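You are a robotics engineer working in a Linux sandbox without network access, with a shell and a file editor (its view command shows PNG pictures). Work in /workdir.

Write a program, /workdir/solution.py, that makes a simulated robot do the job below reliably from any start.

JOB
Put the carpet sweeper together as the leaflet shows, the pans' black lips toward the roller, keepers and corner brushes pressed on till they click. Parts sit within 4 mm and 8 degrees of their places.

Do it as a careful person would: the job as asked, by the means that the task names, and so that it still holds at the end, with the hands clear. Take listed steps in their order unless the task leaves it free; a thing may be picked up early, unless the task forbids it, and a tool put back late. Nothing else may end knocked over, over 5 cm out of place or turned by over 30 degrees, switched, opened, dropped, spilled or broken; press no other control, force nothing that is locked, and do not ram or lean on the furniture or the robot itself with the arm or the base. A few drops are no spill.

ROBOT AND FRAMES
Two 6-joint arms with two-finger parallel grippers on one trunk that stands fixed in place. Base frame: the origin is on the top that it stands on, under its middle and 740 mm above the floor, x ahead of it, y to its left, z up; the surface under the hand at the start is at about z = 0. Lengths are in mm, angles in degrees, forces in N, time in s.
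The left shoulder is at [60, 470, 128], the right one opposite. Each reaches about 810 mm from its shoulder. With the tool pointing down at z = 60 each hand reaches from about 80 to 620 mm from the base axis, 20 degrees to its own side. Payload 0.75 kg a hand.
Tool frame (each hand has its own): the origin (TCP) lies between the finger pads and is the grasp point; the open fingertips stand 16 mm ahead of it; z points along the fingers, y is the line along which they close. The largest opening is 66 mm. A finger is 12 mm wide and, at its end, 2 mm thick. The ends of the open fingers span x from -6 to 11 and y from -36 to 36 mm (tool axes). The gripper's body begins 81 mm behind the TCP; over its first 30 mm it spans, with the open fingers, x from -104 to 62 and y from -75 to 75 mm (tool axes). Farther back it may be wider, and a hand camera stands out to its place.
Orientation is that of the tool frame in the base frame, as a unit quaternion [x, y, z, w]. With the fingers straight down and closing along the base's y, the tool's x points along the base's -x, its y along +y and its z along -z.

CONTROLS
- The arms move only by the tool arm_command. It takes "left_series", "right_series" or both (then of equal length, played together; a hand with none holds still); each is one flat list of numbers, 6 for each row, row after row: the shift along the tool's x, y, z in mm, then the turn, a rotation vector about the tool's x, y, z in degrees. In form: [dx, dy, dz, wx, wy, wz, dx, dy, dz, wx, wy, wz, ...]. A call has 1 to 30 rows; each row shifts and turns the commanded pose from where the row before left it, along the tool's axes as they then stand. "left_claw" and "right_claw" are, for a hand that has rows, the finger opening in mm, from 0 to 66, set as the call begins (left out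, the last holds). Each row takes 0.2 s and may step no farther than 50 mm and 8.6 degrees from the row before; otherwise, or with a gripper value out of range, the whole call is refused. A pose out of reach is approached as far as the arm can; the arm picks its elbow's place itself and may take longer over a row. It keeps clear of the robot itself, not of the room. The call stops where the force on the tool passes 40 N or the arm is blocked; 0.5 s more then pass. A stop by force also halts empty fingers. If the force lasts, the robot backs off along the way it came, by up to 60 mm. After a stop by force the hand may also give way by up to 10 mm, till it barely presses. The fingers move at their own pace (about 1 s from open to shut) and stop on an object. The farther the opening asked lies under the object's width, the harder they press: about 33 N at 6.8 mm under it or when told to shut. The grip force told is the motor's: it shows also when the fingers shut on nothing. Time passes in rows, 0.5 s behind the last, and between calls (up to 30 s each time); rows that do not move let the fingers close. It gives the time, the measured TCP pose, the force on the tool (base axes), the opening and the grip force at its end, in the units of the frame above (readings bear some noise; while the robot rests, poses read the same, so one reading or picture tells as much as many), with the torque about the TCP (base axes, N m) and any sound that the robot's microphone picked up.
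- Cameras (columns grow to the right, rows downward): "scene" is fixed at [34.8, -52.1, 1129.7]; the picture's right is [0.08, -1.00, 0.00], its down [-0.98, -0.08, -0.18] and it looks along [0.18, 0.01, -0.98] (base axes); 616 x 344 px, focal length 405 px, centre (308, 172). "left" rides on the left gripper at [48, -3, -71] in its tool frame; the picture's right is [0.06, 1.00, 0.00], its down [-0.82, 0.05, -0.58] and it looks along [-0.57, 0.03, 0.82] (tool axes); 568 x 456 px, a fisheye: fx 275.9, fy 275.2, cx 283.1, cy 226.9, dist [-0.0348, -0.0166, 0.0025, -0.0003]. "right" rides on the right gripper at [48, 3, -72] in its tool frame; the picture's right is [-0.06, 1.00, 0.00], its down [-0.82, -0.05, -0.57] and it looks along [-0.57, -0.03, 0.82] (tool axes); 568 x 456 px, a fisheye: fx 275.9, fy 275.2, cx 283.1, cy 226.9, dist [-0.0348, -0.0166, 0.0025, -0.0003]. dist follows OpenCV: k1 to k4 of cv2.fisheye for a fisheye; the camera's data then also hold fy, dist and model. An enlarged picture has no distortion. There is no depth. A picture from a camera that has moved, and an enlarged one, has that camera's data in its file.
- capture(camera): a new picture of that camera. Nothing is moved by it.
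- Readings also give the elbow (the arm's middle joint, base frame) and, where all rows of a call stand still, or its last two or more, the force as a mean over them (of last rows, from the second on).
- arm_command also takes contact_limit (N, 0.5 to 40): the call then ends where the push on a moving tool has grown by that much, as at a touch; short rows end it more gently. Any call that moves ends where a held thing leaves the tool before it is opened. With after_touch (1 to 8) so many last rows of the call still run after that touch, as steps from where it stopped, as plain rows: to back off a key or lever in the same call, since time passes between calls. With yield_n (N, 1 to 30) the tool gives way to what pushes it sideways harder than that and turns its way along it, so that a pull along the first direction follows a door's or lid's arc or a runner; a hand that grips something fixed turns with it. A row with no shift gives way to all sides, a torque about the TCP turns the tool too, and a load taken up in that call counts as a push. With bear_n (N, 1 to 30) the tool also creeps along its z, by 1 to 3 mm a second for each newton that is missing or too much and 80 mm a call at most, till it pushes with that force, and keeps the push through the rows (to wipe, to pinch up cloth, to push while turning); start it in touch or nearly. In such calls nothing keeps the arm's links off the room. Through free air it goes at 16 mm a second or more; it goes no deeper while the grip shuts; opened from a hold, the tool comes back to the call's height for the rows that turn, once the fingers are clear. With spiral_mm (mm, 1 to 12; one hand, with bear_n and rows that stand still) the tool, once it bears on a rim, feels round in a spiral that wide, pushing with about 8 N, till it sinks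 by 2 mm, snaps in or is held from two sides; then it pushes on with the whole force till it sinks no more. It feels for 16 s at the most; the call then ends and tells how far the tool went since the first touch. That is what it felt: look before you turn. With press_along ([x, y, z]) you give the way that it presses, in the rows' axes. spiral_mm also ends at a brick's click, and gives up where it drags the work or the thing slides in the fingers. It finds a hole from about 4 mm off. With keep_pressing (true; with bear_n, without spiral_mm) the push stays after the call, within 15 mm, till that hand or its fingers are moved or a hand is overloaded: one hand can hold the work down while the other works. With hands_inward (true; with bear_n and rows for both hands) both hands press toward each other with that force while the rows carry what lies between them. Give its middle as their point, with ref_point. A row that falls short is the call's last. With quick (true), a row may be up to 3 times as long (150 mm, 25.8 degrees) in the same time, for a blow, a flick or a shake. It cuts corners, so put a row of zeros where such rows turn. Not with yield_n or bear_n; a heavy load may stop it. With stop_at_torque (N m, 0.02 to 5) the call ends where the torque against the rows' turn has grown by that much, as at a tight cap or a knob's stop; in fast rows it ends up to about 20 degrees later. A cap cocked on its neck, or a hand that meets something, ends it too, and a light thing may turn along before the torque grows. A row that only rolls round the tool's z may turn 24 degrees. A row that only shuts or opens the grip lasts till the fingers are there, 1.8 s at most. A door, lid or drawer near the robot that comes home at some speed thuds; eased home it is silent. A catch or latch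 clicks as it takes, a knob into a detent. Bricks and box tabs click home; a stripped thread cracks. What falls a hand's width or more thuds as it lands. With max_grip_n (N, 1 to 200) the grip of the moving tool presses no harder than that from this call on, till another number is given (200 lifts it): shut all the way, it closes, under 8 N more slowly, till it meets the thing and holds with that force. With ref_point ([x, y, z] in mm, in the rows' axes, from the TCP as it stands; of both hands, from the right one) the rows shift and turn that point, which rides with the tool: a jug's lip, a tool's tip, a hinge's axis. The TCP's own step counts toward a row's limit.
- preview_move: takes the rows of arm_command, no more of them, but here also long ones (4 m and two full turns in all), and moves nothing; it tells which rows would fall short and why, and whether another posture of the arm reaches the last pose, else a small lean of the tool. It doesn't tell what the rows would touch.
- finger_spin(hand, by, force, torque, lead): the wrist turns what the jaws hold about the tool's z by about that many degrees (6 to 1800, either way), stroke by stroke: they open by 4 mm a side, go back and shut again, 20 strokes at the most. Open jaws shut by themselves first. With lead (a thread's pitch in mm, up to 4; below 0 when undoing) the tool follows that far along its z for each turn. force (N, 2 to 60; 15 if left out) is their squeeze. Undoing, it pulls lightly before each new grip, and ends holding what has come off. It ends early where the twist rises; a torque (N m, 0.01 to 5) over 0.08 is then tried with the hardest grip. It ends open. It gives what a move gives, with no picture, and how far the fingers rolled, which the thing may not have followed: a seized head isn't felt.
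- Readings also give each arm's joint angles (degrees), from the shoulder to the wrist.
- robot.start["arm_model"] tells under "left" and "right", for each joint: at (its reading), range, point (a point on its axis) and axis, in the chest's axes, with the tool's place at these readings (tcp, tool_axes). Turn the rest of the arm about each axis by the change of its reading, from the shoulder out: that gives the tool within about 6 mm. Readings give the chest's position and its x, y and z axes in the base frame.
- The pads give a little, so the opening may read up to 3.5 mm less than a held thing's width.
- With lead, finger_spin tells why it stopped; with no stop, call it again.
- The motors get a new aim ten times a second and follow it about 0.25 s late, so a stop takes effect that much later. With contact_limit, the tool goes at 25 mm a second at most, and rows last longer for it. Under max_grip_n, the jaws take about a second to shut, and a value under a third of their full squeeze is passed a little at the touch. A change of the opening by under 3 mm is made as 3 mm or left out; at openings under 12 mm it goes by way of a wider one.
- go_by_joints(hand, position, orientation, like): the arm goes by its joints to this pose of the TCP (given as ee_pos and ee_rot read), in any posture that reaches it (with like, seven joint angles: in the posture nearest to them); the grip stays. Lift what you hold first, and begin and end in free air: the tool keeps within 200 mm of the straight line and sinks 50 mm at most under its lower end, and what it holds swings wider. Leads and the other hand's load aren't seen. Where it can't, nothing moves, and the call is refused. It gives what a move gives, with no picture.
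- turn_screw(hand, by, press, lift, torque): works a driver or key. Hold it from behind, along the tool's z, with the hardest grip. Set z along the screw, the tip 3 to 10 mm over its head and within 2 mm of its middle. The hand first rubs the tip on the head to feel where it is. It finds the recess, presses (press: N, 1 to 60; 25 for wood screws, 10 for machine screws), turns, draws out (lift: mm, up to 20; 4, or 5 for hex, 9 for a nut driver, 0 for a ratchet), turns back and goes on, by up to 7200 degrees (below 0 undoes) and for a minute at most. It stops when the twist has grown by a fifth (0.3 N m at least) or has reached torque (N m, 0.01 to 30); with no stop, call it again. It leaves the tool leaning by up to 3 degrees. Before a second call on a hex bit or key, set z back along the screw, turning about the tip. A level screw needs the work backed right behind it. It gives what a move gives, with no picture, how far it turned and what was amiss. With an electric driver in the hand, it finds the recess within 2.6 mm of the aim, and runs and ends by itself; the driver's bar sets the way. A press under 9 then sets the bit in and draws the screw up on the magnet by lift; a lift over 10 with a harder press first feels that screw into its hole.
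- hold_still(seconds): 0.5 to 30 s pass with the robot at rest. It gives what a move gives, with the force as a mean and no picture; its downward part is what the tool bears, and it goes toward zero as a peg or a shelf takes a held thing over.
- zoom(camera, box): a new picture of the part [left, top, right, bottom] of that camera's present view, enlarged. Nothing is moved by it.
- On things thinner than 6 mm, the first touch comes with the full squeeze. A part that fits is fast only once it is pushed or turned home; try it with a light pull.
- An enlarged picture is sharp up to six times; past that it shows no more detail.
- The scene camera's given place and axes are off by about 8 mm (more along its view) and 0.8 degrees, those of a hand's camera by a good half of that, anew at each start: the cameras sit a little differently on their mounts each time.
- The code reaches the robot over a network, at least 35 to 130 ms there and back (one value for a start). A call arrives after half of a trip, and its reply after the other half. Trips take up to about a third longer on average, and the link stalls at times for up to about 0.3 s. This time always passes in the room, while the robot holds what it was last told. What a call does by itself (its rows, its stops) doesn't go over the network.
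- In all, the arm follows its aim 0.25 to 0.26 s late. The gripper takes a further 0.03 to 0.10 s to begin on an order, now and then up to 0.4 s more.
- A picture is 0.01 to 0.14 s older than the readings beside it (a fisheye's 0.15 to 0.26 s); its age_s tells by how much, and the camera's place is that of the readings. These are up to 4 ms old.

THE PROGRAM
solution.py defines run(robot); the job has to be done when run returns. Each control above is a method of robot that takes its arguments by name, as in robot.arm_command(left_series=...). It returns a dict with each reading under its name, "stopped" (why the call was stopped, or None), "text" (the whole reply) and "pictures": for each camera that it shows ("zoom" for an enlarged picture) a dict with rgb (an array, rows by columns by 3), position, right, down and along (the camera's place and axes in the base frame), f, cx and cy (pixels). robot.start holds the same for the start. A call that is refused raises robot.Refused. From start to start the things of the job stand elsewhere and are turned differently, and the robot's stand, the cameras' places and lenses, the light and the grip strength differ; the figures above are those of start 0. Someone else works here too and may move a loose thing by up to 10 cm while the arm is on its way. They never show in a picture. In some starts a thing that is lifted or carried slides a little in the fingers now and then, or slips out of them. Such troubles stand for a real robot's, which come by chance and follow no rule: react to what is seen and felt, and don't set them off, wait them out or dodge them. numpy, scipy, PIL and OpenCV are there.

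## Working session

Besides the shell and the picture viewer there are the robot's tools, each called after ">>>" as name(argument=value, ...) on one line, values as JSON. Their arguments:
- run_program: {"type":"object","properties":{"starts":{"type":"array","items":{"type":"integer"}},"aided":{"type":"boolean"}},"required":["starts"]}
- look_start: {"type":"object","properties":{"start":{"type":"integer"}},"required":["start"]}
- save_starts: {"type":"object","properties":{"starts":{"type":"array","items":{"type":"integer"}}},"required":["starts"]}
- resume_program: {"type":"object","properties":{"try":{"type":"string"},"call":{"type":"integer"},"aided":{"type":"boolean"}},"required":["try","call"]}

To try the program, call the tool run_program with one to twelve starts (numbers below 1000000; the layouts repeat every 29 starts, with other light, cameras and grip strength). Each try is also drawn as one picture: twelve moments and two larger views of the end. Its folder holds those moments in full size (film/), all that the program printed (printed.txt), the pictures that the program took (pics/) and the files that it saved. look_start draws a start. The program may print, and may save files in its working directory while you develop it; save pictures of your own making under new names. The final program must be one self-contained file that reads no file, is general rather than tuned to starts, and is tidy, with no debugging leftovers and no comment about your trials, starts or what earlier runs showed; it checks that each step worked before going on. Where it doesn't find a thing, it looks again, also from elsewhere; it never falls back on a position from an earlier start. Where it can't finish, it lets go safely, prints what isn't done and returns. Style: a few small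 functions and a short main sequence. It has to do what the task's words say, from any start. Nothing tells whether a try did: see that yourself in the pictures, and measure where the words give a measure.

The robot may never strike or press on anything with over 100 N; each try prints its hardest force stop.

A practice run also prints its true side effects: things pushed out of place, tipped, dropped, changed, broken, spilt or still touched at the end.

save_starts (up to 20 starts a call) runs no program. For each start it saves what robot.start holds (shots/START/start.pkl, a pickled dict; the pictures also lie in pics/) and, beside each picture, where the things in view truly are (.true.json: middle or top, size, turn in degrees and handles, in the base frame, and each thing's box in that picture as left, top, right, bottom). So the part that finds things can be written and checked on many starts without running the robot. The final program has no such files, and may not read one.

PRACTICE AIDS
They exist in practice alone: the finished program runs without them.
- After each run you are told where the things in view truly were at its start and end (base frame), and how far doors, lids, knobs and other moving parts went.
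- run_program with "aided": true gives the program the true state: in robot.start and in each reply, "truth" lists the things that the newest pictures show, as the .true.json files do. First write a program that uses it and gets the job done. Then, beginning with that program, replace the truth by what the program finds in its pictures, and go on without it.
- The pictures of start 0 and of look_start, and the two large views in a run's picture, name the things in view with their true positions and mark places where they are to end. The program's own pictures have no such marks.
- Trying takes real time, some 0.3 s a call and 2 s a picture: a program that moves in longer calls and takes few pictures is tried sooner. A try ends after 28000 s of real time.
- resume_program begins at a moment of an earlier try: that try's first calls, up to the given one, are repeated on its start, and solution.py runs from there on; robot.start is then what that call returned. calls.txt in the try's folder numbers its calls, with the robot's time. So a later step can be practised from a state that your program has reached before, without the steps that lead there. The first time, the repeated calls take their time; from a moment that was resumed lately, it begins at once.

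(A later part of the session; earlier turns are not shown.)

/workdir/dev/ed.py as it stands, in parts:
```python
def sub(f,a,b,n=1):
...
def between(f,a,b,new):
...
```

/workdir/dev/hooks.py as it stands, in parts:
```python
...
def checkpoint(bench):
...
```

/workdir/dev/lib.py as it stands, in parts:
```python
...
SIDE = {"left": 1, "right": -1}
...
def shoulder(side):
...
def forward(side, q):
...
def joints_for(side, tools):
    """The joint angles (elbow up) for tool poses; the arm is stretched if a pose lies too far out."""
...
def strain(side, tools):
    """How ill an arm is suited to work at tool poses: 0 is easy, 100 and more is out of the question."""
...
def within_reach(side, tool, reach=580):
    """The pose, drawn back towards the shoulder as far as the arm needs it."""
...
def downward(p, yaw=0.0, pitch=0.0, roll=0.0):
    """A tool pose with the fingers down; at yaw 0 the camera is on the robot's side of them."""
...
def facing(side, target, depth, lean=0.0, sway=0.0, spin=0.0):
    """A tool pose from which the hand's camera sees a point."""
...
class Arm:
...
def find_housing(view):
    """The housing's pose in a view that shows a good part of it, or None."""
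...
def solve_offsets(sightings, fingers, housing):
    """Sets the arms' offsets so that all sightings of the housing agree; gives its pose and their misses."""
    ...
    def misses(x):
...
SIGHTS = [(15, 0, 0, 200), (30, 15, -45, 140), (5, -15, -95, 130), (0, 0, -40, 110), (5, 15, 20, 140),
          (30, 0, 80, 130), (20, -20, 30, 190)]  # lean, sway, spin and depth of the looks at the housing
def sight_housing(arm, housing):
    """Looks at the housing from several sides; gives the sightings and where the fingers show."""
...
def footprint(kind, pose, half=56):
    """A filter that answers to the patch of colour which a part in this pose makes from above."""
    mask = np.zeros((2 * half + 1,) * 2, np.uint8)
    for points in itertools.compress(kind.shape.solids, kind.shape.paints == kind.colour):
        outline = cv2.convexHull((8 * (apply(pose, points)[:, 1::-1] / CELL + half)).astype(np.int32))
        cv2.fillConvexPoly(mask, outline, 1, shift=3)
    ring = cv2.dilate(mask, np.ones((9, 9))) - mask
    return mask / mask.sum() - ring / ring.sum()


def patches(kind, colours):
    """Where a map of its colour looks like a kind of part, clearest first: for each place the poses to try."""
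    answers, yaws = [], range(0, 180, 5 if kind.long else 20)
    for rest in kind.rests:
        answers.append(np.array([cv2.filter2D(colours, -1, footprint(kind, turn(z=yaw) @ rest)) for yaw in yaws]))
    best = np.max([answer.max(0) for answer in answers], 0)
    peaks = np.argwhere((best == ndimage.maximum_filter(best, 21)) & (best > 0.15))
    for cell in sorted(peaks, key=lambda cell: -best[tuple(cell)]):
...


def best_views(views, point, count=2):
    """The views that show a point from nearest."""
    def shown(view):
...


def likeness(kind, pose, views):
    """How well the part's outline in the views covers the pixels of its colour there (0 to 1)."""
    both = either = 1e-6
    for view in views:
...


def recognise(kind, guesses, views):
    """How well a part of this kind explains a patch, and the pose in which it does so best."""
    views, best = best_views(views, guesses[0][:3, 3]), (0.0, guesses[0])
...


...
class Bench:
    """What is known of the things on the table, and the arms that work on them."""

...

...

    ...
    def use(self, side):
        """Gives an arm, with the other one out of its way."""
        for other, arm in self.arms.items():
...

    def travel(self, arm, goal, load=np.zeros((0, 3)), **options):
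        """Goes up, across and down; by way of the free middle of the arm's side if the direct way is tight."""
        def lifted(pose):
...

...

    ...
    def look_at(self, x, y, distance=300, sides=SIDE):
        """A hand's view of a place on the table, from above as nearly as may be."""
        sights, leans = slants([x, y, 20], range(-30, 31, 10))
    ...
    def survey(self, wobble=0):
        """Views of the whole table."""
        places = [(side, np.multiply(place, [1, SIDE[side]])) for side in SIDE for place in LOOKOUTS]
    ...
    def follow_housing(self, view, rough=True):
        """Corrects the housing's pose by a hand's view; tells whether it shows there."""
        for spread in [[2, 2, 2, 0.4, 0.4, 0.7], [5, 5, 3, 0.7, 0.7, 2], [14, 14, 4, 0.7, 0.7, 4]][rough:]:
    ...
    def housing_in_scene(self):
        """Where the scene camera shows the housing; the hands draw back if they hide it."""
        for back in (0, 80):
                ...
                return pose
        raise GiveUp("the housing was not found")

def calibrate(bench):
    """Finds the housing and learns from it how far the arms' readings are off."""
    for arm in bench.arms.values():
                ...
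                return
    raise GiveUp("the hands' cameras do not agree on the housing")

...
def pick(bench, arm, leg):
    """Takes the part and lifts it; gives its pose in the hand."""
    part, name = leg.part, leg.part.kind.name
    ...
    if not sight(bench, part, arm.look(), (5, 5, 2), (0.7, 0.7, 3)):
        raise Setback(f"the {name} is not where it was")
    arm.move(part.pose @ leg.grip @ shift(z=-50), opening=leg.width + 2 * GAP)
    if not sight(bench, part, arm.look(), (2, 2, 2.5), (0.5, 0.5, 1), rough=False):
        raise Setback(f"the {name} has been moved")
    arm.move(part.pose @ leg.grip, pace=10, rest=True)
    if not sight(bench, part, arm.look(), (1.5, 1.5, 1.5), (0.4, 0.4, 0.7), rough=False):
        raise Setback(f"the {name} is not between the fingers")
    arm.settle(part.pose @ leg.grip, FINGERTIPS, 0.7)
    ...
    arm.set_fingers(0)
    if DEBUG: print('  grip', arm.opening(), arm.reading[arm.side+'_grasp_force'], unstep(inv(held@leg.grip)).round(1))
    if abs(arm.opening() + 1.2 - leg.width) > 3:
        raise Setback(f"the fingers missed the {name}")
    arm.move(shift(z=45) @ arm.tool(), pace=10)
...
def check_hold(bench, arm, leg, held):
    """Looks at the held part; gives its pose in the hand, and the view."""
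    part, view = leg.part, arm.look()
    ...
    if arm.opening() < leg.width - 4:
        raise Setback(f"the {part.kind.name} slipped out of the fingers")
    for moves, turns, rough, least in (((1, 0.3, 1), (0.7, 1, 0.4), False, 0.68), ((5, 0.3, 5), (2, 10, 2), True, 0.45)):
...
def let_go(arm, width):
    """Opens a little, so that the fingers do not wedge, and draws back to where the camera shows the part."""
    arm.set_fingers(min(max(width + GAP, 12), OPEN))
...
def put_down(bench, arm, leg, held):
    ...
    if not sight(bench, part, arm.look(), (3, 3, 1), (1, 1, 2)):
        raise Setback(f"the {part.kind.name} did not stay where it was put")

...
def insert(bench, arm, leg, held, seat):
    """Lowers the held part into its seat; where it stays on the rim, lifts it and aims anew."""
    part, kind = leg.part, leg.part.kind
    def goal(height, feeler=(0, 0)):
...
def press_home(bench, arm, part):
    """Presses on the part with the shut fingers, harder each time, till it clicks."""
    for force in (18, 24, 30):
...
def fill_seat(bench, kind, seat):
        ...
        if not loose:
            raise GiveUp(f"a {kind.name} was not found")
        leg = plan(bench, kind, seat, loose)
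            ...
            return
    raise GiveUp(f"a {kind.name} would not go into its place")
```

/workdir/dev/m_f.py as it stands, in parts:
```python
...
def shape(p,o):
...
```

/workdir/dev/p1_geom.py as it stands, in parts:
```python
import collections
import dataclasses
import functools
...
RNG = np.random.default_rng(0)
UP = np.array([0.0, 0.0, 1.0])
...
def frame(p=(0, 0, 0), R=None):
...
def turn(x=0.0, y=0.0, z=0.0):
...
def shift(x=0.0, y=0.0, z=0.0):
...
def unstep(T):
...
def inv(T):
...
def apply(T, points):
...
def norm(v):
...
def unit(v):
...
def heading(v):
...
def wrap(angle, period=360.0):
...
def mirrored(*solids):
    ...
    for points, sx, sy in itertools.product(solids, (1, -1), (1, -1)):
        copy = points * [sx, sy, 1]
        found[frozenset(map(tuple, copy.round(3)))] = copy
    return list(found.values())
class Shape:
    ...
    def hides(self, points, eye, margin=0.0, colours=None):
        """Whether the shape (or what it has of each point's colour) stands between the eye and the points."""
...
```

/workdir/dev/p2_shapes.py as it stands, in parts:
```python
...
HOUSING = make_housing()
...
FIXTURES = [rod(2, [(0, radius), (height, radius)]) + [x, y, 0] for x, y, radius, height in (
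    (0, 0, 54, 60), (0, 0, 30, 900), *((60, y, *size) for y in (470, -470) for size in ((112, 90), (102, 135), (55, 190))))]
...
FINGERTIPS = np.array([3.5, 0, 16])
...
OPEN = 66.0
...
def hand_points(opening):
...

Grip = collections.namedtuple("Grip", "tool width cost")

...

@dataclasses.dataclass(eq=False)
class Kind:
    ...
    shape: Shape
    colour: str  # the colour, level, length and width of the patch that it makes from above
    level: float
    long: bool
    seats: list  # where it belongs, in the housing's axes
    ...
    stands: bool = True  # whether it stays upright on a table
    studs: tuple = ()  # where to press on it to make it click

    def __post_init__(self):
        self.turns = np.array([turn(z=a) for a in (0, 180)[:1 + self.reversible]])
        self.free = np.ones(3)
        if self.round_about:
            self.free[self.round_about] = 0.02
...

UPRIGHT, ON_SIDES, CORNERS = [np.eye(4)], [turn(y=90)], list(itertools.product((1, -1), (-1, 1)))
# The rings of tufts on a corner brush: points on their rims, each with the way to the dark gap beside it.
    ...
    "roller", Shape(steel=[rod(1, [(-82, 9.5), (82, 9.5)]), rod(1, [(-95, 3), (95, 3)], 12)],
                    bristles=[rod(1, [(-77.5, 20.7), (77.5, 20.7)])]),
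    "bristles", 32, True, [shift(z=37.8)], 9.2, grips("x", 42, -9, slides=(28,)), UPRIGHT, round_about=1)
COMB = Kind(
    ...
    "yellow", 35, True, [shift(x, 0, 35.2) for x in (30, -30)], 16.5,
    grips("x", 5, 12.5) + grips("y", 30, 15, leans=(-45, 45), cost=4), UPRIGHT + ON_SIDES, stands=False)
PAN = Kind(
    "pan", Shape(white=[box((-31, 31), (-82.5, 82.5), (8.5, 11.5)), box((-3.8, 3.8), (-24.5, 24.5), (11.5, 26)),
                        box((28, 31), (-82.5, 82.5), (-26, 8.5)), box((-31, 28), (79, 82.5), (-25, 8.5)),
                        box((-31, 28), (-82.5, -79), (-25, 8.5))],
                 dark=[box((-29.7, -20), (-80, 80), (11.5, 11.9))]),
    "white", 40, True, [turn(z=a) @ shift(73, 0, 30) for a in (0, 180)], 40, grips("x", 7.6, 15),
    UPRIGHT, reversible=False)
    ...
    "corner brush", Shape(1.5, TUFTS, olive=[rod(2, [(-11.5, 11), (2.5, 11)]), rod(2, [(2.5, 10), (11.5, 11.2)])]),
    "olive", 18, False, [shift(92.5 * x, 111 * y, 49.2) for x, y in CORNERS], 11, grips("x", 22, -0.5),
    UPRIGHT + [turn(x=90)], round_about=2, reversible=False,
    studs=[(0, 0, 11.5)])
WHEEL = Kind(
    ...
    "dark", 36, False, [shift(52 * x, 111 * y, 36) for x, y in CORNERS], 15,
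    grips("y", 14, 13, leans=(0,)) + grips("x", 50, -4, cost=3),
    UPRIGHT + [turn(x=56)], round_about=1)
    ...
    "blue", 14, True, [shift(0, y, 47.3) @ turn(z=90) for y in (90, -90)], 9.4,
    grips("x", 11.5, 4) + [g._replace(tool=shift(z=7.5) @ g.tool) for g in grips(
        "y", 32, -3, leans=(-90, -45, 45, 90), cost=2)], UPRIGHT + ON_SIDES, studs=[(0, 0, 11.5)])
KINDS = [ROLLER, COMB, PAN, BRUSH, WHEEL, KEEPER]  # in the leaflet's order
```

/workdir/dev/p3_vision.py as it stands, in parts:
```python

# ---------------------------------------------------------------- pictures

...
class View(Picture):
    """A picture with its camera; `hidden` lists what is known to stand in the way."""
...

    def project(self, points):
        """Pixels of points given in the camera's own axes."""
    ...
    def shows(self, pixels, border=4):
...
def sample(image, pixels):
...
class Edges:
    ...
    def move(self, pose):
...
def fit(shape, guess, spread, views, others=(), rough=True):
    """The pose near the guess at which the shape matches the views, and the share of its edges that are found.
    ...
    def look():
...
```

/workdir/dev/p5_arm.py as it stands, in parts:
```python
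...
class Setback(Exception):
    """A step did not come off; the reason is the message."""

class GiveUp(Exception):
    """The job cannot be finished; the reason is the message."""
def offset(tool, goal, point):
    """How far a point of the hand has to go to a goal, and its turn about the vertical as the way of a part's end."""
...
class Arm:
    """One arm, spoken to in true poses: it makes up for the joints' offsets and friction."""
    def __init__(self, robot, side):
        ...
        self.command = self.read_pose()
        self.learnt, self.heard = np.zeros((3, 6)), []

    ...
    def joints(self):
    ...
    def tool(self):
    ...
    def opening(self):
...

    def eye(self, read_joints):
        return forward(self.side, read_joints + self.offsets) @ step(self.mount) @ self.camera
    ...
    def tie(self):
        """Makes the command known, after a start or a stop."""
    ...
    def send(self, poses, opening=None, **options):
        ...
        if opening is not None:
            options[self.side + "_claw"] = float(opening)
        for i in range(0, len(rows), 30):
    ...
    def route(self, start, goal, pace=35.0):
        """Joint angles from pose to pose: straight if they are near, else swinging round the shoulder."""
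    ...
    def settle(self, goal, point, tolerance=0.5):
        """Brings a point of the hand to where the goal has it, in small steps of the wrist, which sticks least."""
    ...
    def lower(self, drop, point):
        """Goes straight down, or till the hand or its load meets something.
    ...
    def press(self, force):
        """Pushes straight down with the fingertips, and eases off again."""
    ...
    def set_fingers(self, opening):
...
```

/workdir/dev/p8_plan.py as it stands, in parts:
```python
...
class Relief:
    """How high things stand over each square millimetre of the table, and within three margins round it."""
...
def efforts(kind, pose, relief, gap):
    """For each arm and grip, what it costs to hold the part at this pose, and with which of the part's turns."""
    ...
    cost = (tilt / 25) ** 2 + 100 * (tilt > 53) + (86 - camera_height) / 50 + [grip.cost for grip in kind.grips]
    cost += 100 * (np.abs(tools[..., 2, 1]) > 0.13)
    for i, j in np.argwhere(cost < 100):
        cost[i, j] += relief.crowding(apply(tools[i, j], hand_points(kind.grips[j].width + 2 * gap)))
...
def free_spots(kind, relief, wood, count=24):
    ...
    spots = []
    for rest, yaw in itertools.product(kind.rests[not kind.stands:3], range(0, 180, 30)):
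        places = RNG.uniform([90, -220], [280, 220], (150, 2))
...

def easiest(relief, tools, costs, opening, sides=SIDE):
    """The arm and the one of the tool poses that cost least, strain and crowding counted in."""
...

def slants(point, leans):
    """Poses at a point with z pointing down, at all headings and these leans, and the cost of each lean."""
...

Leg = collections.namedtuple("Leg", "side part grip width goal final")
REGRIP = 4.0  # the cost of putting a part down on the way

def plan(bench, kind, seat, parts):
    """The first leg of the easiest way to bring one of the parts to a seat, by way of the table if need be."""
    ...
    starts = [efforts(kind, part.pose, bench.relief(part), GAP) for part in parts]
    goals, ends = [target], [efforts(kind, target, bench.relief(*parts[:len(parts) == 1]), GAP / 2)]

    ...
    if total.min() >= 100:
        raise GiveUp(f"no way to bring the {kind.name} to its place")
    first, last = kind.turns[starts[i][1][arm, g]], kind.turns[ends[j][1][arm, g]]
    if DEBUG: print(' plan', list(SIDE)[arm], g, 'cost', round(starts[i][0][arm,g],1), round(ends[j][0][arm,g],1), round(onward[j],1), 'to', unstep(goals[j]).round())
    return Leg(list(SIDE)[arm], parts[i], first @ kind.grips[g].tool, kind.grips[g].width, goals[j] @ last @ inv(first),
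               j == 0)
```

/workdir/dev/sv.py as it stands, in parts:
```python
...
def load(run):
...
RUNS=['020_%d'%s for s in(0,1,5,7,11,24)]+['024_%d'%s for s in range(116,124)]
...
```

```bash
cd /workdir/dev; export OMP_NUM_THREADS=1 OPENBLAS_NUM_THREADS=1; mkdir -p old; cp p*_*.py old/; python - <<'E'
from ed import *
# ---- shapes
between('p2_shapes.py','Grip = collections','@dataclasses','''Grip = collections.namedtuple("Grip", "tool width cost roll", defaults=(0, 0))


def at_tips(change):
    """A change of the tool's pose about its fingertips."""
    return shift(*FINGERTIPS) @ change @ shift(*-FINGERTIPS)


def grips(base, width, leans, sink=0.0, slides=(0,), rolls=(0,), cost=0.0):
    """Ways to hold a part with the fingertips at the origin of a pose, closing along its y and coming down its z.

    The hand may face either way, slide towards its camera, lean about the line of its jaws (then it stays higher
    by up to `sink`) and be rolled, so that the part has to turn as the fingers close."""
    return [Grip(base @ turn(z=yaw) @ turn(y=180) @ shift(slide, 0, -sink * abs(np.sin(np.radians(lean))))
                 @ turn(y=lean) @ turn(x=roll) @ shift(*-FINGERTIPS), width, cost, roll)
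            for yaw in (0, 180) for slide in slides for lean in leans for roll in rolls]


''')
sub('p2_shapes.py','UPRIGHT, ON_SIDES, CORNERS = ','ACROSS, LEANS = turn(z=90), range(-50, 51, 10)\nUPRIGHT, ON_SIDES, CORNERS = ')
sub('p2_shapes.py','grips("x", 42, -9, slides=(28,))','grips(shift(z=-9) @ ACROSS, 42, LEANS, 5, slides=(28,))')
sub('p2_shapes.py','grips("x", 5, 12.5) + grips("y", 30, 15, leans=(-45, 45), cost=4)','grips(shift(z=12.5) @ ACROSS, 5, LEANS, 5) + grips(shift(z=15), 30, (-45, 45), 5, cost=4)')
sub('p2_shapes.py','grips("x", 7.6, 15)','grips(shift(z=15) @ ACROSS, 7.6, LEANS, 5)')
sub('p2_shapes.py','grips("x", 22, -0.5)','grips(shift(z=-0.5), 22, LEANS, 5)')
sub('p2_shapes.py','grips("y", 14, 13, leans=(0,)) + grips("x", 50, -4, cost=3)','grips(shift(z=13), 14, (0,)) + grips(shift(z=-4) @ ACROSS, 50, LEANS, 5, cost=3)')
between('p2_shapes.py','grips("x", 11.5, 4)','UPRIGHT + ON_SIDES, studs','''grips(shift(z=4) @ ACROSS, 11.5, LEANS, 5) + grips(shift(z=4.5), 32, (-90, -45, 45, 90), 5, cost=2)
    + grips(shift(-3, 0, 0.3) @ turn(y=90) @ ACROSS, 5, (0,), slides=(30,), rolls=(-18, 0, 18), cost=3),
    ''')
sub('p2_shapes.py','''    colour: str  # the colour, level, length and width of the patch that it makes from above
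    level: float
''','''    colour: str  # the colour of the patch that it makes from above
    level: float  # the height of that patch
''')
# ---- views can be moved
sub('p3_vision.py','''    def project(self, points):''','''    def moved(self, change):
        view = copy.copy(self)
        view.pose, view.hidden = change @ self.pose, [(shape, change @ at, margin) for shape, at, margin in self.hidden]
        return view

    def project(self, points):''')
sub('p1_geom.py','import dataclasses','import copy\nimport dataclasses')
sub('p1_geom.py','''        copy = points * [sx, sy, 1]
        found[frozenset(map(tuple, copy.round(3)))] = copy''','''        twin = points * [sx, sy, 1]
        found[frozenset(map(tuple, twin.round(3)))] = twin''')
# ---- arm
sub('p5_arm.py','self.learnt, self.heard = np.zeros((3, 6)), []','self.learnt, self.heard, self.asked = np.zeros((3, 6)), [], OPEN')
sub('p5_arm.py','options[self.side + "_claw"] = float(opening)','options[self.side + "_claw"] = self.asked = float(opening)')
sub('p5_arm.py','''    def eye(self''','''    def holds(self):
        return self.asked == 0 and self.opening() > 1.5

    def eye(self''')
E
cat > p7_find.py <<'E'


# ---------------------------------------------------------------- finding the parts

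CELL, CORNER, EXTENT = 2.0, np.array([-120.0, -740.0]), np.array([820.0, 1400.0])  # the mapped part of the table
GRID = np.stack(np.meshgrid(*(np.arange(a, a + b, CELL) for a, b in zip(CORNER, EXTENT)), 0, indexing="ij"), -1)[:, :, 0]
LOOK_ALIKE = {"dark": "bristles", "olive": "yellow"}


@dataclasses.dataclass(eq=False)
class Part:
    kind: Kind
    pose: np.ndarray
    seat: int = None  # which of its kind's seats it lies in
    clicked: bool = False


def from_above(views, colour, level):
    """How much of a colour the views show at each cell of the table; the view from most nearly above counts most."""
    points, total, weights = (GRID + np.multiply.outer(level, UP)).reshape(-1, 3), 0, 1e-5
    for view in views:
        clear = 1 - silhouette(view, view.hidden)
        clear[int(0.66 * len(clear)):] = 0
        pixels = view.pixels(points)
        weight = (unit(view.pose[:3, 3] - points)[:, 2] ** 24 * view.shows(pixels)).reshape(GRID.shape[:2])
        pixels = pixels.reshape(*weight.shape, 2)
        weight *= sample(cv2.erode(clear, np.ones((11, 11))), pixels)
        total, weights = total + weight * sample(view.colour(colour), pixels), weights + weight
    return (total / weights).astype(np.float32)


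def painted(size, outlines):
    """A mask with the convex hull of each set of points (column, row) filled in."""
    mask = np.zeros(size, np.uint8)
    for points in outlines:
        cv2.fillConvexPoly(mask, cv2.convexHull((8 * points).clip(-3e4, 3e4).astype(np.int32)), 1, shift=3)
    return mask


def silhouette(view, things):
    return painted(view.size[::-1], [view.pixels(apply(at, points)) for shape, at, _ in things for points in shape.solids])


def footprint(kind, pose, half=56):
    """A filter that answers to the patch of colour which a part in this pose makes from above."""
    mask = painted((2 * half + 1,) * 2, [apply(pose, points)[:, 1::-1] / CELL + half for points in kind.coloured])
    ring = cv2.dilate(mask, np.ones((9, 9))) - mask
    return mask / mask.sum() - ring / ring.sum()


def patches(kind, colours):
    """Where a map of its colour looks like a kind of part, clearest first: for each place the poses to try."""
    yaws = range(0, 180, 5 if kind.long else 20)
    best, found = np.full(colours.shape, -1.0), []
    for rest in kind.rests:
        answers = np.array([cv2.filter2D(colours, -1, footprint(kind, turn(z=yaw) @ rest)) for yaw in yaws])
        best = np.maximum(best, answers.max(0))
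        found.append((answers.argmax(0), rest))
    peaks = map(tuple, np.argwhere((best == ndimage.maximum_filter(best, 21)) & (best > 0.15)))
    for cell in sorted(peaks, key=lambda cell: -best[cell]):
        poses = [shift(*GRID[cell]) @ turn(z=yaws[which[cell]] + flip) @ rest for which, rest in found for flip in (0, 180)]
        yield poses[kind is not PAN:]


def best_views(views, point, count=2):
    """The views that show a point from nearest."""
    def shown(view):
        clear = not any(s.hides(apply(inv(at), [point]), apply(inv(at), view.pose[:3, 3]), 5)[0]
                        for s, at, _ in view.hidden)
        return clear and view.shows(view.pixels([point]), 15)[0]
    return sorted(filter(shown, views), key=lambda view: norm(view.pose[:3, 3] - point))[:count]


def likeness(kind, pose, views):
    """How well the part's outline in the views covers the pixels of its colour there (0 to 1)."""
    both, either = 0, 1
    for view in views:
        drawn = painted(view.size[::-1], [view.pixels(apply(pose, points)) for points in kind.coloured])
        near = (cv2.dilate(drawn, np.ones((9, 9))) > 0) & (silhouette(view, view.hidden) == 0)
        colour, inside = view.colour(kind.colour)[near], drawn[near]
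        both, either = both + (colour * inside).sum(), either + np.maximum(colour, inside).sum()
    return both / either


def recognise(bench, kind, poses, views):
    """How well a part of this kind explains a patch, and the pose in which it does so best."""
    views, best = best_views(views, poses[0][:3, 3]), (0.0, poses[0])
    on_housing = bench.over_housing(poses[0][:3, 3])
    heights, moves, turns = ((6, 26, 46), (7, 7, 8), (7, 7, 6)) if on_housing else ((4,), (5, 5, 0.8), (1, 1, 4))
    for guess in (shift(z=height) @ pose for pose in poses for height in heights):
        pose, share = fit(kind.shape, guess, kind.spread(guess, moves, turns), views, bench.things() if on_housing else ())
        score = share * likeness(kind, pose, views)
        if score > best[0]:
            best = score, pose
    return best


def spot(bench, kind, views):
    """Adds the missing parts of a kind that the views show to the bench."""
    missing = len(kind.seats) - len(bench.of(kind))
    if not missing:
        return
    known = [apply(part.pose, points) for part in bench.parts for points in part.kind.shape.solids
             if part.kind.colour in (kind.colour, LOOK_ALIKE.get(kind.colour))]
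    taken = painted(GRID.shape[:2], [(points[:, :2] - CORNER)[:, ::-1] / CELL for points in known])
    colours = from_above(views, kind.colour, kind.level + 25 * bench.over_housing(GRID))
    colours *= 1 - cv2.dilate(taken, np.ones((7, 7)))
    places = (poses for poses in patches(kind, colours) if bench.may_lie_at(poses[0][:3, 3]))
    found = [recognise(bench, kind, poses, views) for poses in itertools.islice(places, missing + 2)]
    if DEBUG: print(' spot', kind.name, [(round(float(s), 2), p[:3, 3].round().tolist()) for s, p in found])
    for score, pose in sorted(found, key=lambda find: -find[0]):
        apart = all(norm(pose[:3, 3] - part.pose[:3, 3]) > 20 for part in bench.of(kind))
        if score > 0.22 and apart and len(bench.of(kind)) < len(kind.seats):
            bench.parts.append(Part(kind, pose))
DEBUG=0
E
python - <<'E'
from ed import *
sub('p2_shapes.py','''        self.free = np.ones(3)
''','''        self.coloured = list(itertools.compress(self.shape.solids, self.shape.paints == self.colour))
        self.free = np.ones(3)
''')
sub('p7_find.py','''        poses = [shift(*GRID[cell]) @ turn(z=yaws[which[cell]] + flip) @ rest for which, rest in found for flip in (0, 180)]
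        yield poses[kind is not PAN:]''','''        poses = [shift(*GRID[cell]) @ turn(z=yaws[which[cell]] + flip) @ rest for which, rest in found for flip in (0, 180)]
        yield poses[kind is not PAN:]''')
# ---- plan
sub('p8_plan.py','    cost += 100 * (np.abs(tools[..., 2, 1]) > 0.13)\n','    cost += (tools[..., 2, 1] / 0.13) ** 2 + 100 * (np.abs(tools[..., 2, 1]) > 0.45)\n')
sub('p8_plan.py','kind.rests[not kind.stands:3], range(0, 180, 30)','kind.rests[not kind.stands:], range(0, 360, 30)')
sub('p8_plan.py','"side part grip width goal final")','"side part grip goal final choice")')
between('p8_plan.py','def plan(','    goals, ends','''def plan(bench, kind, seat, shunned):
    """The first leg of the easiest way to bring a loose part to a seat, by way of the table if need be."""
    target, parts = bench.housing @ kind.seats[seat], bench.loose(kind)
    starts = [efforts(kind, part.pose, bench.relief(part), GAP) for part in parts]
    starts = [(cost + shunned, turns) for cost, turns in starts]
''')
between('p8_plan.py','    return Leg(',None,'''    grip = kind.grips[g]._replace(tool=first @ kind.grips[g].tool)
    return Leg(list(SIDE)[arm], parts[i], grip, goals[j] @ last @ inv(first), j == 0, (arm, g))
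''')
sub('p8_plan.py','raise GiveUp(f"no way to bring the {kind.name} to its place")','raise Setback(f"there is no way to take hold of the {kind.name} where it lies")')
E
cat > p9_job.py <<'E'


# ---------------------------------------------------------------- the bench and looking about on it

GAP = 6.0  # room between an open finger and the part
TRAVEL, CARRY = 145.0, 85.0  # how high an empty hand and a load keep over the table
HOME = {side: downward([300, 470 * sign, 240]) for side, sign in SIDE.items()}
LOOKOUTS = [(480, 480), (480, 280), (480, 90), (290, 130), (70, 120), (70, 290), (280, 320), (260, 520)]


class Bench:
    """What is known of the things on the table, and the arms that work on them."""

    def __init__(self, robot):
        self.robot, self.arms = robot, {side: Arm(robot, side) for side in SIDE}
        self.housing, self.back, self.parts, self.wood = None, None, [], None

    def of(self, kind):
        return [part for part in self.parts if part.kind is kind]

    def loose(self, kind):
        return [part for part in self.of(kind) if part.seat is None]

    def in_seat(self, kind, seat):
        return next((part for part in self.of(kind) if part.seat == seat), None)

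    def unfinished(self):
        """The seats that are still to be filled or pressed home, in the leaflet's order."""
        return [(kind, seat) for kind in KINDS for seat in range(len(kind.seats))
                if not (part := self.in_seat(kind, seat)) or kind.stud and not part.clicked]

    def over_housing(self, points):
        return (np.abs(apply(inv(self.housing), points)[..., :2]) < [110, 130]).all(-1)

    @staticmethod
    def may_lie_at(point):
        return min(norm(point[:2] - shoulder(side)[:2]) for side in SIDE) > 108 and norm(point[:2]) > 50 and point[0] > -30

    def things(self, *left_out):
        return [(HOUSING, self.housing, 0.3)] + [(p.kind.shape, p.pose, 1.0) for p in self.parts if p not in left_out]

    def relief(self, *left_out):
        solids = [apply(pose, points) for shape, pose, _ in self.things(*left_out) for points in shape.solids]
        return Relief(solids + FIXTURES, self.back)

    def use(self, side):
        """Gives an arm, with the other one out of its way."""
        for other, arm in self.arms.items():
            if other != side and norm(unstep(inv(HOME[other]) @ arm.tool())) > 30:
                self.travel(arm, HOME[other])
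        return self.arms.get(side)

    def travel(self, arm, goal, load=None, **options):
        """Goes up, across and down; by way of the free middle of the arm's side if the direct way is tight."""
        def lifted(pose):
            return within_reach(arm.side, shift(z=max(height - apply(pose, points)[:, 2].min(), 0)) @ pose)

        def tightness(poses):
            path = [q for a, b in zip(poses, poses[1:]) for q in arm.route(a, b)]
            return max(relief.crowding(apply(forward(arm.side, q), points)) for q in path)

        points, height = (hand_points(OPEN), TRAVEL) if load is None else (np.vstack([hand_points(OPEN), load]), CARRY)
        relief, up, over = self.relief(*(part for part in self.parts if part is arm.load)), lifted(arm.tool()), lifted(goal)
        middle = [shift(z=30) @ lifted(frame([260, 230 * SIDE[arm.side], 0], pose[:3, :3])) for pose in (up, over)]
        way = min([[up, over], [up, middle[0], over], [up, middle[1], over], [up, *middle, over]],
                  key=lambda poses: tightness(poses) + 0.1 * len(poses))
        arm.move(*way, goal, **options)

    def look_at(self, x, y, side):
        """A hand's view of a place on the table, from above as nearly as may be."""
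        sights, leans = slants([x, y, 20], range(-30, 31, 10))
        tools = sights @ shift(z=-300) @ turn(y=10) @ shift(-48, 0, 71)
        arm = self.use(side)
        self.travel(arm, easiest(self.relief(), side, tools, (leans / 20) ** 2 + 0.2 * tools[:, 0, 0], OPEN), opening=OPEN)
        return arm.look()

    def survey(self, wobble):
        """Views of the whole table."""
        places = [(np.multiply(place, [1, SIDE[side]]), side) for side in SIDE for place in LOOKOUTS]
        views = [self.look_at(*place + RNG.uniform(-wobble, wobble, 2), side) for place, side in places]
        self.wood = from_above(views, "wood", 0) > 0.5
        return views

    def follow_housing(self, view, rough=True):
        """Corrects the housing's pose by a hand's view; tells whether it shows there."""
        for spread in [[2, 2, 2, 0.4, 0.4, 0.7], [5, 5, 3, 0.7, 0.7, 2], [14, 14, 4, 0.7, 0.7, 4]][rough:]:
            pose, share = fit(HOUSING, self.housing, spread, [view], self.things()[1:], spread[0] > 2)
            if DEBUG: print('  housing', round(share,2), unstep(inv(self.housing)@pose).round(1))
            if share > 0.5:
                self.move_housing(pose)
                return True
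        return False

    def move_housing(self, pose):
        for part in self.parts:
            if part.seat is not None:
                part.pose = pose @ inv(self.housing) @ part.pose
        self.housing = pose

    def housing_in_scene(self):
        """Where the scene camera shows the housing; the hands draw back if they hide it."""
        for back in (0, 80):
            for arm in self.arms.values():
                arm.move(within_reach(arm.side, shift(z=max(200 - arm.tool()[2, 3], 0)) @ arm.tool()),
                         shift(-back / 2, SIDE[arm.side] * back / 2) @ HOME[arm.side])
            pose = find_housing(View(self.robot.capture(camera="scene")["pictures"]["scene"]))
            if pose is not None:
                return pose
        raise GiveUp("the housing was not found")


def calibrate(bench):
    """Finds the housing and learns from it how far the arms' readings are off."""
    for arm in bench.arms.values():
        arm.tie()
    for _ in range(3):
        housing, sightings, fingers = bench.housing_in_scene(), [], {}
        for arm in bench.arms.values():
            seen, fingers[arm] = sight_housing(arm, housing)
            sightings += seen
            arm.move(HOME[arm.side])
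        moved = norm(unstep(inv(housing) @ bench.housing_in_scene()))
        if DEBUG: print('moved', moved, len(sightings))
        if moved < 4 and len(sightings) > 1.5 * len(SIGHTS):
            bench.housing, misses = solve_offsets(sightings, fingers, housing)
            bench.back = bench.housing[0, 3] + 150
            if DEBUG: print('cal', misses.round(1))
            if np.median(misses) < 2.5:
                return
    raise GiveUp("the hands' cameras do not agree on the housing")


def sight(bench, part, views, moves, turns, rough=True):
    """Corrects a part's pose by some views; tells whether it shows there."""
    guess, kind = part.pose, part.kind
    pose, share = fit(kind.shape, guess, kind.spread(guess, moves, turns), views, bench.things(part), rough)
    shown = share > 0.5 and likeness(kind, pose, views[-1:]) > 0.25
    if DEBUG: print('  part', round(share,2), round(likeness(kind, pose, views[-1:]),2), unstep(inv(guess)@pose).round(1))
    if shown:
        part.pose = pose
    return shown


def seat_of(bench, part, sideways=4.0, height=3.5, angle=6.0):
    """The seat in which the part lies, or None."""
    for seat, pose in enumerate(part.kind.seats):
        errors = [unstep(inv(bench.housing @ pose) @ part.pose @ spin) for spin in part.kind.turns]
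        error = min(errors, key=lambda e: norm(e[3:]))
        if DEBUG and norm(error[:2]) < 20: print('  left', part.kind.name, seat, error.round(1))
        if norm(error[:2]) < sideways and abs(error[2]) < height and norm(error[3:] * part.kind.free) < angle:
            return seat
    return None


def housing_views(bench, arm):
    """Views of the housing from either side, each placed by the housing as it shows there."""
    for _ in range(2):
        views = []
        for sway in (-20, 20):
            bench.travel(arm, facing(arm.side, apply(bench.housing, [0, 0, 40]), 150, 10, sway), opening=OPEN)
            if bench.follow_housing(view := arm.look()):
                views.append(view.moved(inv(bench.housing)))
        if len(views) == 2:
            return [view.moved(bench.housing) for view in views]
        bench.move_housing(bench.housing_in_scene())
    raise Setback("the housing does not show where it was")


def inspect(bench, arm, parts):
    """Measures how these parts lie in the housing; those that do not show there are forgotten."""
    views = housing_views(bench, arm)
    for part in parts:
        if sight(bench, part, views, (2, 2, 3), (2, 2, 2), False) or sight(bench, part, views, (5, 5, 6), (7, 7, 5)):
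            part.seat = seat_of(bench, part)
            part.clicked &= part.seat is not None
        elif part.seat is None or likeness(part.kind, part.pose, views) < 0.2:
            bench.parts.remove(part)


def look_around(bench, wobble=0):
    """Finds the loose parts afresh."""
    views = bench.survey(wobble)
    bench.parts = [part for part in bench.parts if part.seat is not None]
    if not any(bench.follow_housing(view) for view in best_views(views, bench.housing[:3, 3])):
        bench.move_housing(bench.housing_in_scene())
    for kind in KINDS:
        spot(bench, kind, views)
    strays = [part for part in bench.parts if part.seat is None and bench.over_housing(part.pose[:3, 3])]
    if strays:
        inspect(bench, bench.use("right"), strays)


# ---------------------------------------------------------------- the work

def pick(bench, arm, leg):
    """Takes the part and lifts it; gives its pose in the hand."""
    part, grip, name = leg.part, leg.grip, leg.part.kind.name
    bench.travel(arm, within_reach(arm.side, part.pose @ grip.tool @ shift(15, 0, -100)), opening=OPEN)
    far = arm.look()
    if not sight(bench, part, [far], (5, 5, 2), (0.7, 0.7, 3)):
        raise Lost(f"the {name} is not where it was")
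    arm.move(part.pose @ grip.tool @ shift(z=-50), opening=grip.width + 2 * GAP)
    if not sight(bench, part, [arm.look()], (2, 2, 2.5), (0.5, 0.5, 1), rough=False):
        raise Lost(f"the {name} has been moved")
    arm.move(part.pose @ grip.tool, pace=10, rest=True)
    if not sight(bench, part, [arm.look()], (1.5, 1.5, 1.5), (0.4, 0.4, 0.7), rough=False):
        raise Lost(f"the {name} is not between the fingers")
    arm.settle(part.pose @ grip.tool, FINGERTIPS, 0.7)
    held = at_tips(turn(x=grip.roll)) @ inv(arm.tool()) @ part.pose
    arm.set_fingers(0)
    if DEBUG: print('  grip', arm.opening(), arm.reading[arm.side+'_grasp_force'], unstep(inv(held@grip.tool)).round(1))
    if not 0.9 * grip.width - 3 < arm.opening() < grip.width + 2.5:
        raise Lost(f"the fingers missed the {name}")
    arm.load = part
    arm.move(shift(z=45) @ arm.tool(), pace=10)
    return shift(y=-apply(held @ grip.tool, FINGERTIPS)[1]) @ held


def check_hold(bench, arm, held):
    """Looks at the held part; gives its pose in the hand, and the view."""
    part, view = arm.load, arm.look()
    guess = part.pose = view.tool @ held
    if not arm.holds():
        raise Lost(f"the {part.kind.name} slipped out of the fingers")
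    for moves, turns, rough, least in (((1, 0.3, 1), (0.7, 1, 0.4), False, 0.65), ((5, 0.3, 5), (2, 10, 2), True, 0.45)):
        pose, share = fit(part.kind.shape, guess, part.kind.spread(held, moves, turns), [view], bench.things(part), rough)
        if DEBUG: print('  held', round(share,2), unstep(inv(guess)@pose).round(1), arm.opening())
        if share > least:
            part.pose = pose
            break
    return inv(view.tool) @ part.pose, view


def let_go(arm):
    """Opens a little, so that the fingers do not wedge, and draws back to where the camera shows the part."""
    arm.load = None
    arm.set_fingers(np.clip(arm.opening() + GAP + 1, 12, OPEN))
    arm.move(within_reach(arm.side, arm.tool() @ shift(z=-30), 595), pace=10)
    arm.move(within_reach(arm.side, arm.tool() @ shift(10, 0, -55)), opening=OPEN)


def carry(bench, arm, held, pose):
    bench.travel(arm, within_reach(arm.side, pose @ inv(held)), apply(held, arm.load.kind.shape.p[::10]))


def put_down(bench, arm, held, goal):
    """Sets the held part down, to be taken anew."""
    part = arm.load
    carry(bench, arm, held, shift(z=30) @ goal)
    held, _ = check_hold(bench, arm, held)
    arm.move(shift(z=5) @ goal @ inv(held), pace=8, rest=True)
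    arm.lower((arm.tool() @ held)[2, 3] - goal[2, 3] + 3, held[:3, 3])
    part.pose = arm.tool() @ held
    if DEBUG: print('  down', unstep(inv(goal)@part.pose).round(1), arm.reading[arm.side+'_force'])
    let_go(arm)
    if not sight(bench, part, [arm.look()], (3, 3, 1), (1, 1, 2)):
        raise Lost(f"the {part.kind.name} did not stay where it was put")


FEELERS = [(0, 0), (0, 0), (1, 0), (-1, 0), (0, 1), (0, -1), (1.8, 0), (-1.8, 0)]  # the aim's offsets, try by try


def insert(bench, arm, held, seat):
    """Lowers the held part into its seat; where it stays on the rim, lifts it and aims anew."""
    part, kind = arm.load, arm.load.kind

    def above(height, feeler=(0, 0)):
        return bench.housing @ shift(*feeler, height) @ seat

    def aligned(rough):
        nonlocal held
        held, view = check_hold(bench, arm, held)
        return bench.follow_housing(view, rough)

    near = False
    for feeler in FEELERS:
        if not near:
            carry(bench, arm, held, above(60))
            near = aligned(True)
        if near:
            arm.move(above(kind.depth + 4) @ inv(held), pace=10, rest=True)
            near = aligned(False)
        if not near:
            bench.move_housing(bench.housing_in_scene())
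            continue
        arm.settle(above(kind.depth + 3, feeler) @ inv(held), held[:3, 3])
        if DEBUG: print('  hover', unstep(inv(above(0))@arm.tool()@held).round(1))
        arm.lower((arm.tool() @ held - above(-2))[2, 3], held[:3, 3])
        if DEBUG: print('  down', unstep(inv(above(0))@arm.tool()@held).round(1), arm.reading[arm.side+'_force'])
        aligned(False)
        if DEBUG: print('  seat', unstep(inv(above(0))@part.pose).round(1))
        if (part.pose - above(0))[2, 3] < min(kind.depth - 5, 6):
            return let_go(arm)
    raise Setback(f"the {kind.name} does not go into its place")


def check_seat(bench, arm, part):
    """Sees whether the part lies in a seat; in doubt, looks from two sides."""
    view = arm.look()
    if bench.follow_housing(view) and sight(bench, part, [view], (2, 2, 3), (2, 2, 2)):
        part.seat = seat_of(bench, part, 3, 2.5, 4)
    if part.seat is None:
        inspect(bench, arm, [part])
    if part not in bench.parts:
        raise Lost(f"the {part.kind.name} is not in its place")
    if part.seat is None:
        raise Setback(f"the {part.kind.name} does not lie well in its place")


def press_home(bench, arm, part):
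    """Presses on the part with the shut fingers, harder each time, till it clicks."""
    tools, leans = slants(apply(part.pose, part.kind.stud), range(-30, 31, 5))
    tools = np.array([tool @ shift(*-FINGERTIPS) @ shift(x=lean / 6) for tool, lean in zip(tools, leans)])
    roll = np.abs(joints_for(arm.side, tools)[:, 5] - arm.joints()[5])
    touch = easiest(bench.relief(part), arm.side, tools, (leans / 20) ** 2 + roll / 200, 0)
    above = within_reach(arm.side, shift(z=45) @ touch)
    for force in (18, 24, 30):
        arm.move(above, shift(z=7) @ touch, pace=15, opening=0, rest=True)
        arm.settle(shift(z=5) @ touch, FINGERTIPS, 0.8)
        arm.lower(7.9, FINGERTIPS)
        if DEBUG: print('  tips', offset(touch, arm.tool(), FINGERTIPS).round(1), arm.reading[arm.side+'_force'], touch[:3,2].round(2))
        arm.press(force)
        arm.move(above, pace=15)
        if "snap" in " ".join(arm.heard):
            part.clicked = True
            return
    part.seat = None
    inspect(bench, arm, [part])
    part.seat = None
    raise Setback(f"the {part.kind.name} does not click")


def bring(bench, leg):
    """Carries out one leg of a part's way to its seat; a part that cannot get on is put back where it was."""
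    part, arm, seat = leg.part, bench.use(leg.side), inv(bench.housing) @ leg.goal
    held = pick(bench, arm, leg)
    origin = part.pose
    arm.heard.clear()
    try:
        if not leg.final:
            return put_down(bench, arm, held, leg.goal)
        insert(bench, arm, held, seat)
    except Setback as why:
        if DEBUG: print('  setback', why)
        if not arm.holds():
            raise Lost(str(why))
        put_down(bench, arm, held, origin)
        raise
    check_seat(bench, arm, part)
    if part.kind.stud:
        press_home(bench, arm, part)


def draw_back(bench):
    """Takes the hands away from whatever they were doing."""
    for arm in bench.arms.values():
        with contextlib.suppress(Setback):
            if arm.asked < OPEN:
                let_go(arm)


def fill_seat(bench, kind, seat):
    """Fits a part into a seat; after a setback it tries another grip, and looks about if the part is lost."""
    shunned, searches = np.zeros((len(SIDE), len(kind.grips))), 0
    for _ in range(12):
        if (kind, seat) not in bench.unfinished():
            return
        if DEBUG: print(kind.name, seat, bench.robot.n); checkpoint(bench)
        leg = None
        try:
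            if part := bench.in_seat(kind, seat):
                arm = bench.use("left" if part.pose[1, 3] > 0 else "right")
                bench.travel(arm, facing(arm.side, part.pose[:3, 3], 100), opening=OPEN)
                arm.heard.clear()
                press_home(bench, arm, part)
            elif bench.loose(kind):
                leg = plan(bench, kind, seat, shunned)
                bring(bench, leg)
            elif searches < 4:
                look_around(bench, 25 * searches)
                searches += 1
            else:
                raise GiveUp(f"a {kind.name} was not found")
        except Setback as why:
            print(f"{kind.name}: {why}; trying again")
            draw_back(bench)
            if leg:
                shunned[leg.choice] += 2
            if isinstance(why, Lost) or not leg:
                bench.parts = [part for part in bench.parts if part.kind is not kind or part.seat is not None]
    raise GiveUp(f"a {kind.name} would not go into its place")


def assemble(bench):
    """Fills the seats in the leaflet's order, and checks all before the keepers go on and at the end."""
    look_around(bench)
    for kinds in (KINDS[:-1], KINDS):
        for _ in range(3):
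            for kind, seat in bench.unfinished():
                if kind in kinds:
                    fill_seat(bench, kind, seat)
            if DEBUG: print('inspect', bench.robot.n); checkpoint(bench)
            with contextlib.suppress(Setback):
                inspect(bench, bench.use("left"), [part for part in bench.parts if part.seat is not None])
            if not any(kind in kinds for kind, _ in bench.unfinished()):
                break
E
python - <<'E'
from ed import *
sub('p1_geom.py','import copy','import contextlib\nimport copy')
sub('p5_arm.py','class GiveUp','''class Lost(Setback):
    """A setback after which a part has to be looked for."""


class GiveUp''')
sub('p5_arm.py','self.learnt, self.heard, self.asked = np.zeros((3, 6)), [], OPEN','self.learnt, self.heard, self.asked, self.load = np.zeros((3, 6)), [], OPEN, None')
sub('p2_shapes.py','studs: tuple = ()','stud: tuple = None')
sub('p2_shapes.py','studs=[(0, 0, 11.5)]','stud=(0, 0, 11.5)',0)
between('p8_plan.py','def easiest(','def slants','''def easiest(relief, side, tools, costs, opening):
    """The one of the tool poses that costs least, strain and crowding counted in."""
    crowding = [relief.crowding(apply(tool, hand_points(opening))) for tool in tools]
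    return tools[np.argmin(costs + crowding + strain(side, tools))]


''')
between('p7_find.py','    best, found = np.full','def best_views','''    best, found = np.full(colours.shape, -1.0), []
    for rest, flips in zip(kind.rests, [(0, 180)[:1 + (kind is PAN)], (0, 180)]):
        answers = np.array([cv2.filter2D(colours, -1, footprint(kind, turn(z=yaw) @ rest)) for yaw in yaws])
        best = np.maximum(best, answers.max(0))
        found += [(answers.argmax(0), turn(z=flip) @ rest) for flip in flips]
    peaks = map(tuple, np.argwhere((best == ndimage.maximum_filter(best, 21)) & (best > 0.15)))
    for cell in sorted(peaks, key=lambda cell: -best[cell]):
        yield [shift(*GRID[cell]) @ turn(z=yaws[which[cell]]) @ rest for which, rest in found]


''')
E
./build.sh; cat > t29.py <<'E'
from sv import *
import io,contextlib,re
lib.DEBUG=1
for r in sys.argv[1:] or RUNS:
    b,views,T=load(r); t0=time.time(); f=io.StringIO()
    with contextlib.redirect_stdout(f):
        for k in KINDS: spot(b,k,views)
    sc=[re.findall(r'\((0\.\d+),',l) for l in f.getvalue().split('\n')]
    out=[]
    for k,s in zip(KINDS,sc):
        ts=[t for t in T if t['kind'] is k]; o=k.name[:3]+' '+' '.join(x[1:] for x in s)
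        for t in ts:
            d=[p.pose[:3,3]-t['at'] for p in b.of(k)]
            if not d: o+=' MISSING'; continue
            i=int(np.argmin(norm(np.array(d)))); P=b.of(k)[i].pose
            if norm(d[i])>6: o+=f' {d[i].round()}'
            up=abs(P[2,1])<.2 if k.round_about==1 else P[2,2]>.95
            if up!=(t['tilt']<30): o+=' TILT'
            if k is PAN and abs(wrap(heading(P[:2,0])-t['yaw']-90))>20: o+=' FLIP'
        out.append(o)
    print(r,' | '.join(out),round(time.time()-t0))
E
(python t29.py 020_0 020_1 020_5 020_7 020_11 020_24 024_116 > /tmp/a.txt &  python t29.py 024_117 024_118 024_119 024_120 024_121 024_122 024_123 > /tmp/b.txt; wait; cat /tmp/a.txt /tmp/b.txt)
```

```text
020_0 rol .71 .23 .18 [-5.  2. -5.] | com .61 .63 | pan .53 .55 .09 .15 | cor .72 .64 .72 .64 .11 | whe .46 .4 .47 .45 .08 .11 | kee .58 .57 21
020_1 rol .74 .33 .17 | com .64 .7 | pan .45 .13 .45 .08 | cor .66 .59 .48 .5 .12 [ 5. -4.  4.] [ 3. -4.  3.] | whe .45 .46 .48 .11 .42 .06 [ 7. -1. -1.] | kee .59 .54 20
020_5 rol .7 .08 .24 | com .56 .7 | pan .42 .52 .1 .11 | cor .66 .51 .51 .37 .0 .0 | whe .37 .39 .41 .37 .04 .07 | kee .39 .38 20
020_7 rol .76 .17 .13 | com .64 .7 | pan .35 .45 .21 .08 | cor .62 .42 .49 .53 [ 5. -2.  3.] | whe .06 .41 .42 .07 .41 .44 | kee .66 .55 19
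020_11 rol .68 .27 .27 | com .68 .68 | pan .53 .48 .13 .14 | cor .64 .62 .47 .51 [5. 2. 2.] [5. 2. 3.] | whe .44 .43 .41 .42 .07 .06 | kee .65 .61 19
020_24 rol .71 .13 .29 | com .61 .7 | pan .35 .33 .11 .06 [-7. -1.  4.] | cor .64 .56 .56 .56 | whe .43 .43 .33 .42 .15 .12 [-2. -5. -2.] | kee .68 .55 19
024_116 rol .83 .27 .16 [-5.  3. -5.] | com .66 .68 | pan .1 .54 .57 .08 | cor .66 .68 .64 .56 .01 .0 | whe .45 .4 .46 .43 .09 .05 | kee .5 .59 19
024_117 rol .79 .33 .18 | com .62 .66 | pan .48 .09 .45 .11 | cor .69 .67 .58 .58 .13 | whe .44 .46 .44 .11 .44 .11 [ 6.  1. -1.] | kee .52 .56 21
024_118 rol .8 .27 .34 [-4.  2. -5.] | com .65 .71 | pan .44 .35 .08 .1 | cor .75 .64 .54 .57 .14 | whe .47 .5 .46 .48 .11 .11 | kee .64 .59 [-2. -5.  4.] 20
024_119 rol .84 .28 .16 | com .66 .66 | pan .51 .53 .04 .09 | cor .57 .67 .64 .58 | whe .42 .41 .45 .45 .09 .07 | kee .33 .34 .12 19
024_120 rol .8 .18 .12 | com .62 .66 | pan .41 .09 .07 .09 [-79.  39.   0.] FLIP | cor .61 .51 .45 .55 .16 | whe .41 .37 .1 .09 .37 .33 | kee .54 .34 TILT 19
024_121 rol .75 .15 .37 | com .59 .65 | pan .29 .38 .09 .1 | cor .71 .65 .56 .6 | whe .38 .45 .48 .47 .1 .14 | kee .54 .52 19
024_122 rol .77 .17 .22 | com .71 .6 | pan .25 .49 .15 .19 [12.  1.  0.] FLIP | cor .49 .48 .58 .59 | whe .38 .46 .41 .15 .1 .09 [ -1. -63.  -0.] | kee .59 .61 19
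024_123 rol .78 .22 .12 | com .62 .61 | pan .43 .55 .1 .12 | cor .6 .61 .53 .45 | whe .48 .42 .44 .16 .48 .11 | kee .62 .55 18
```

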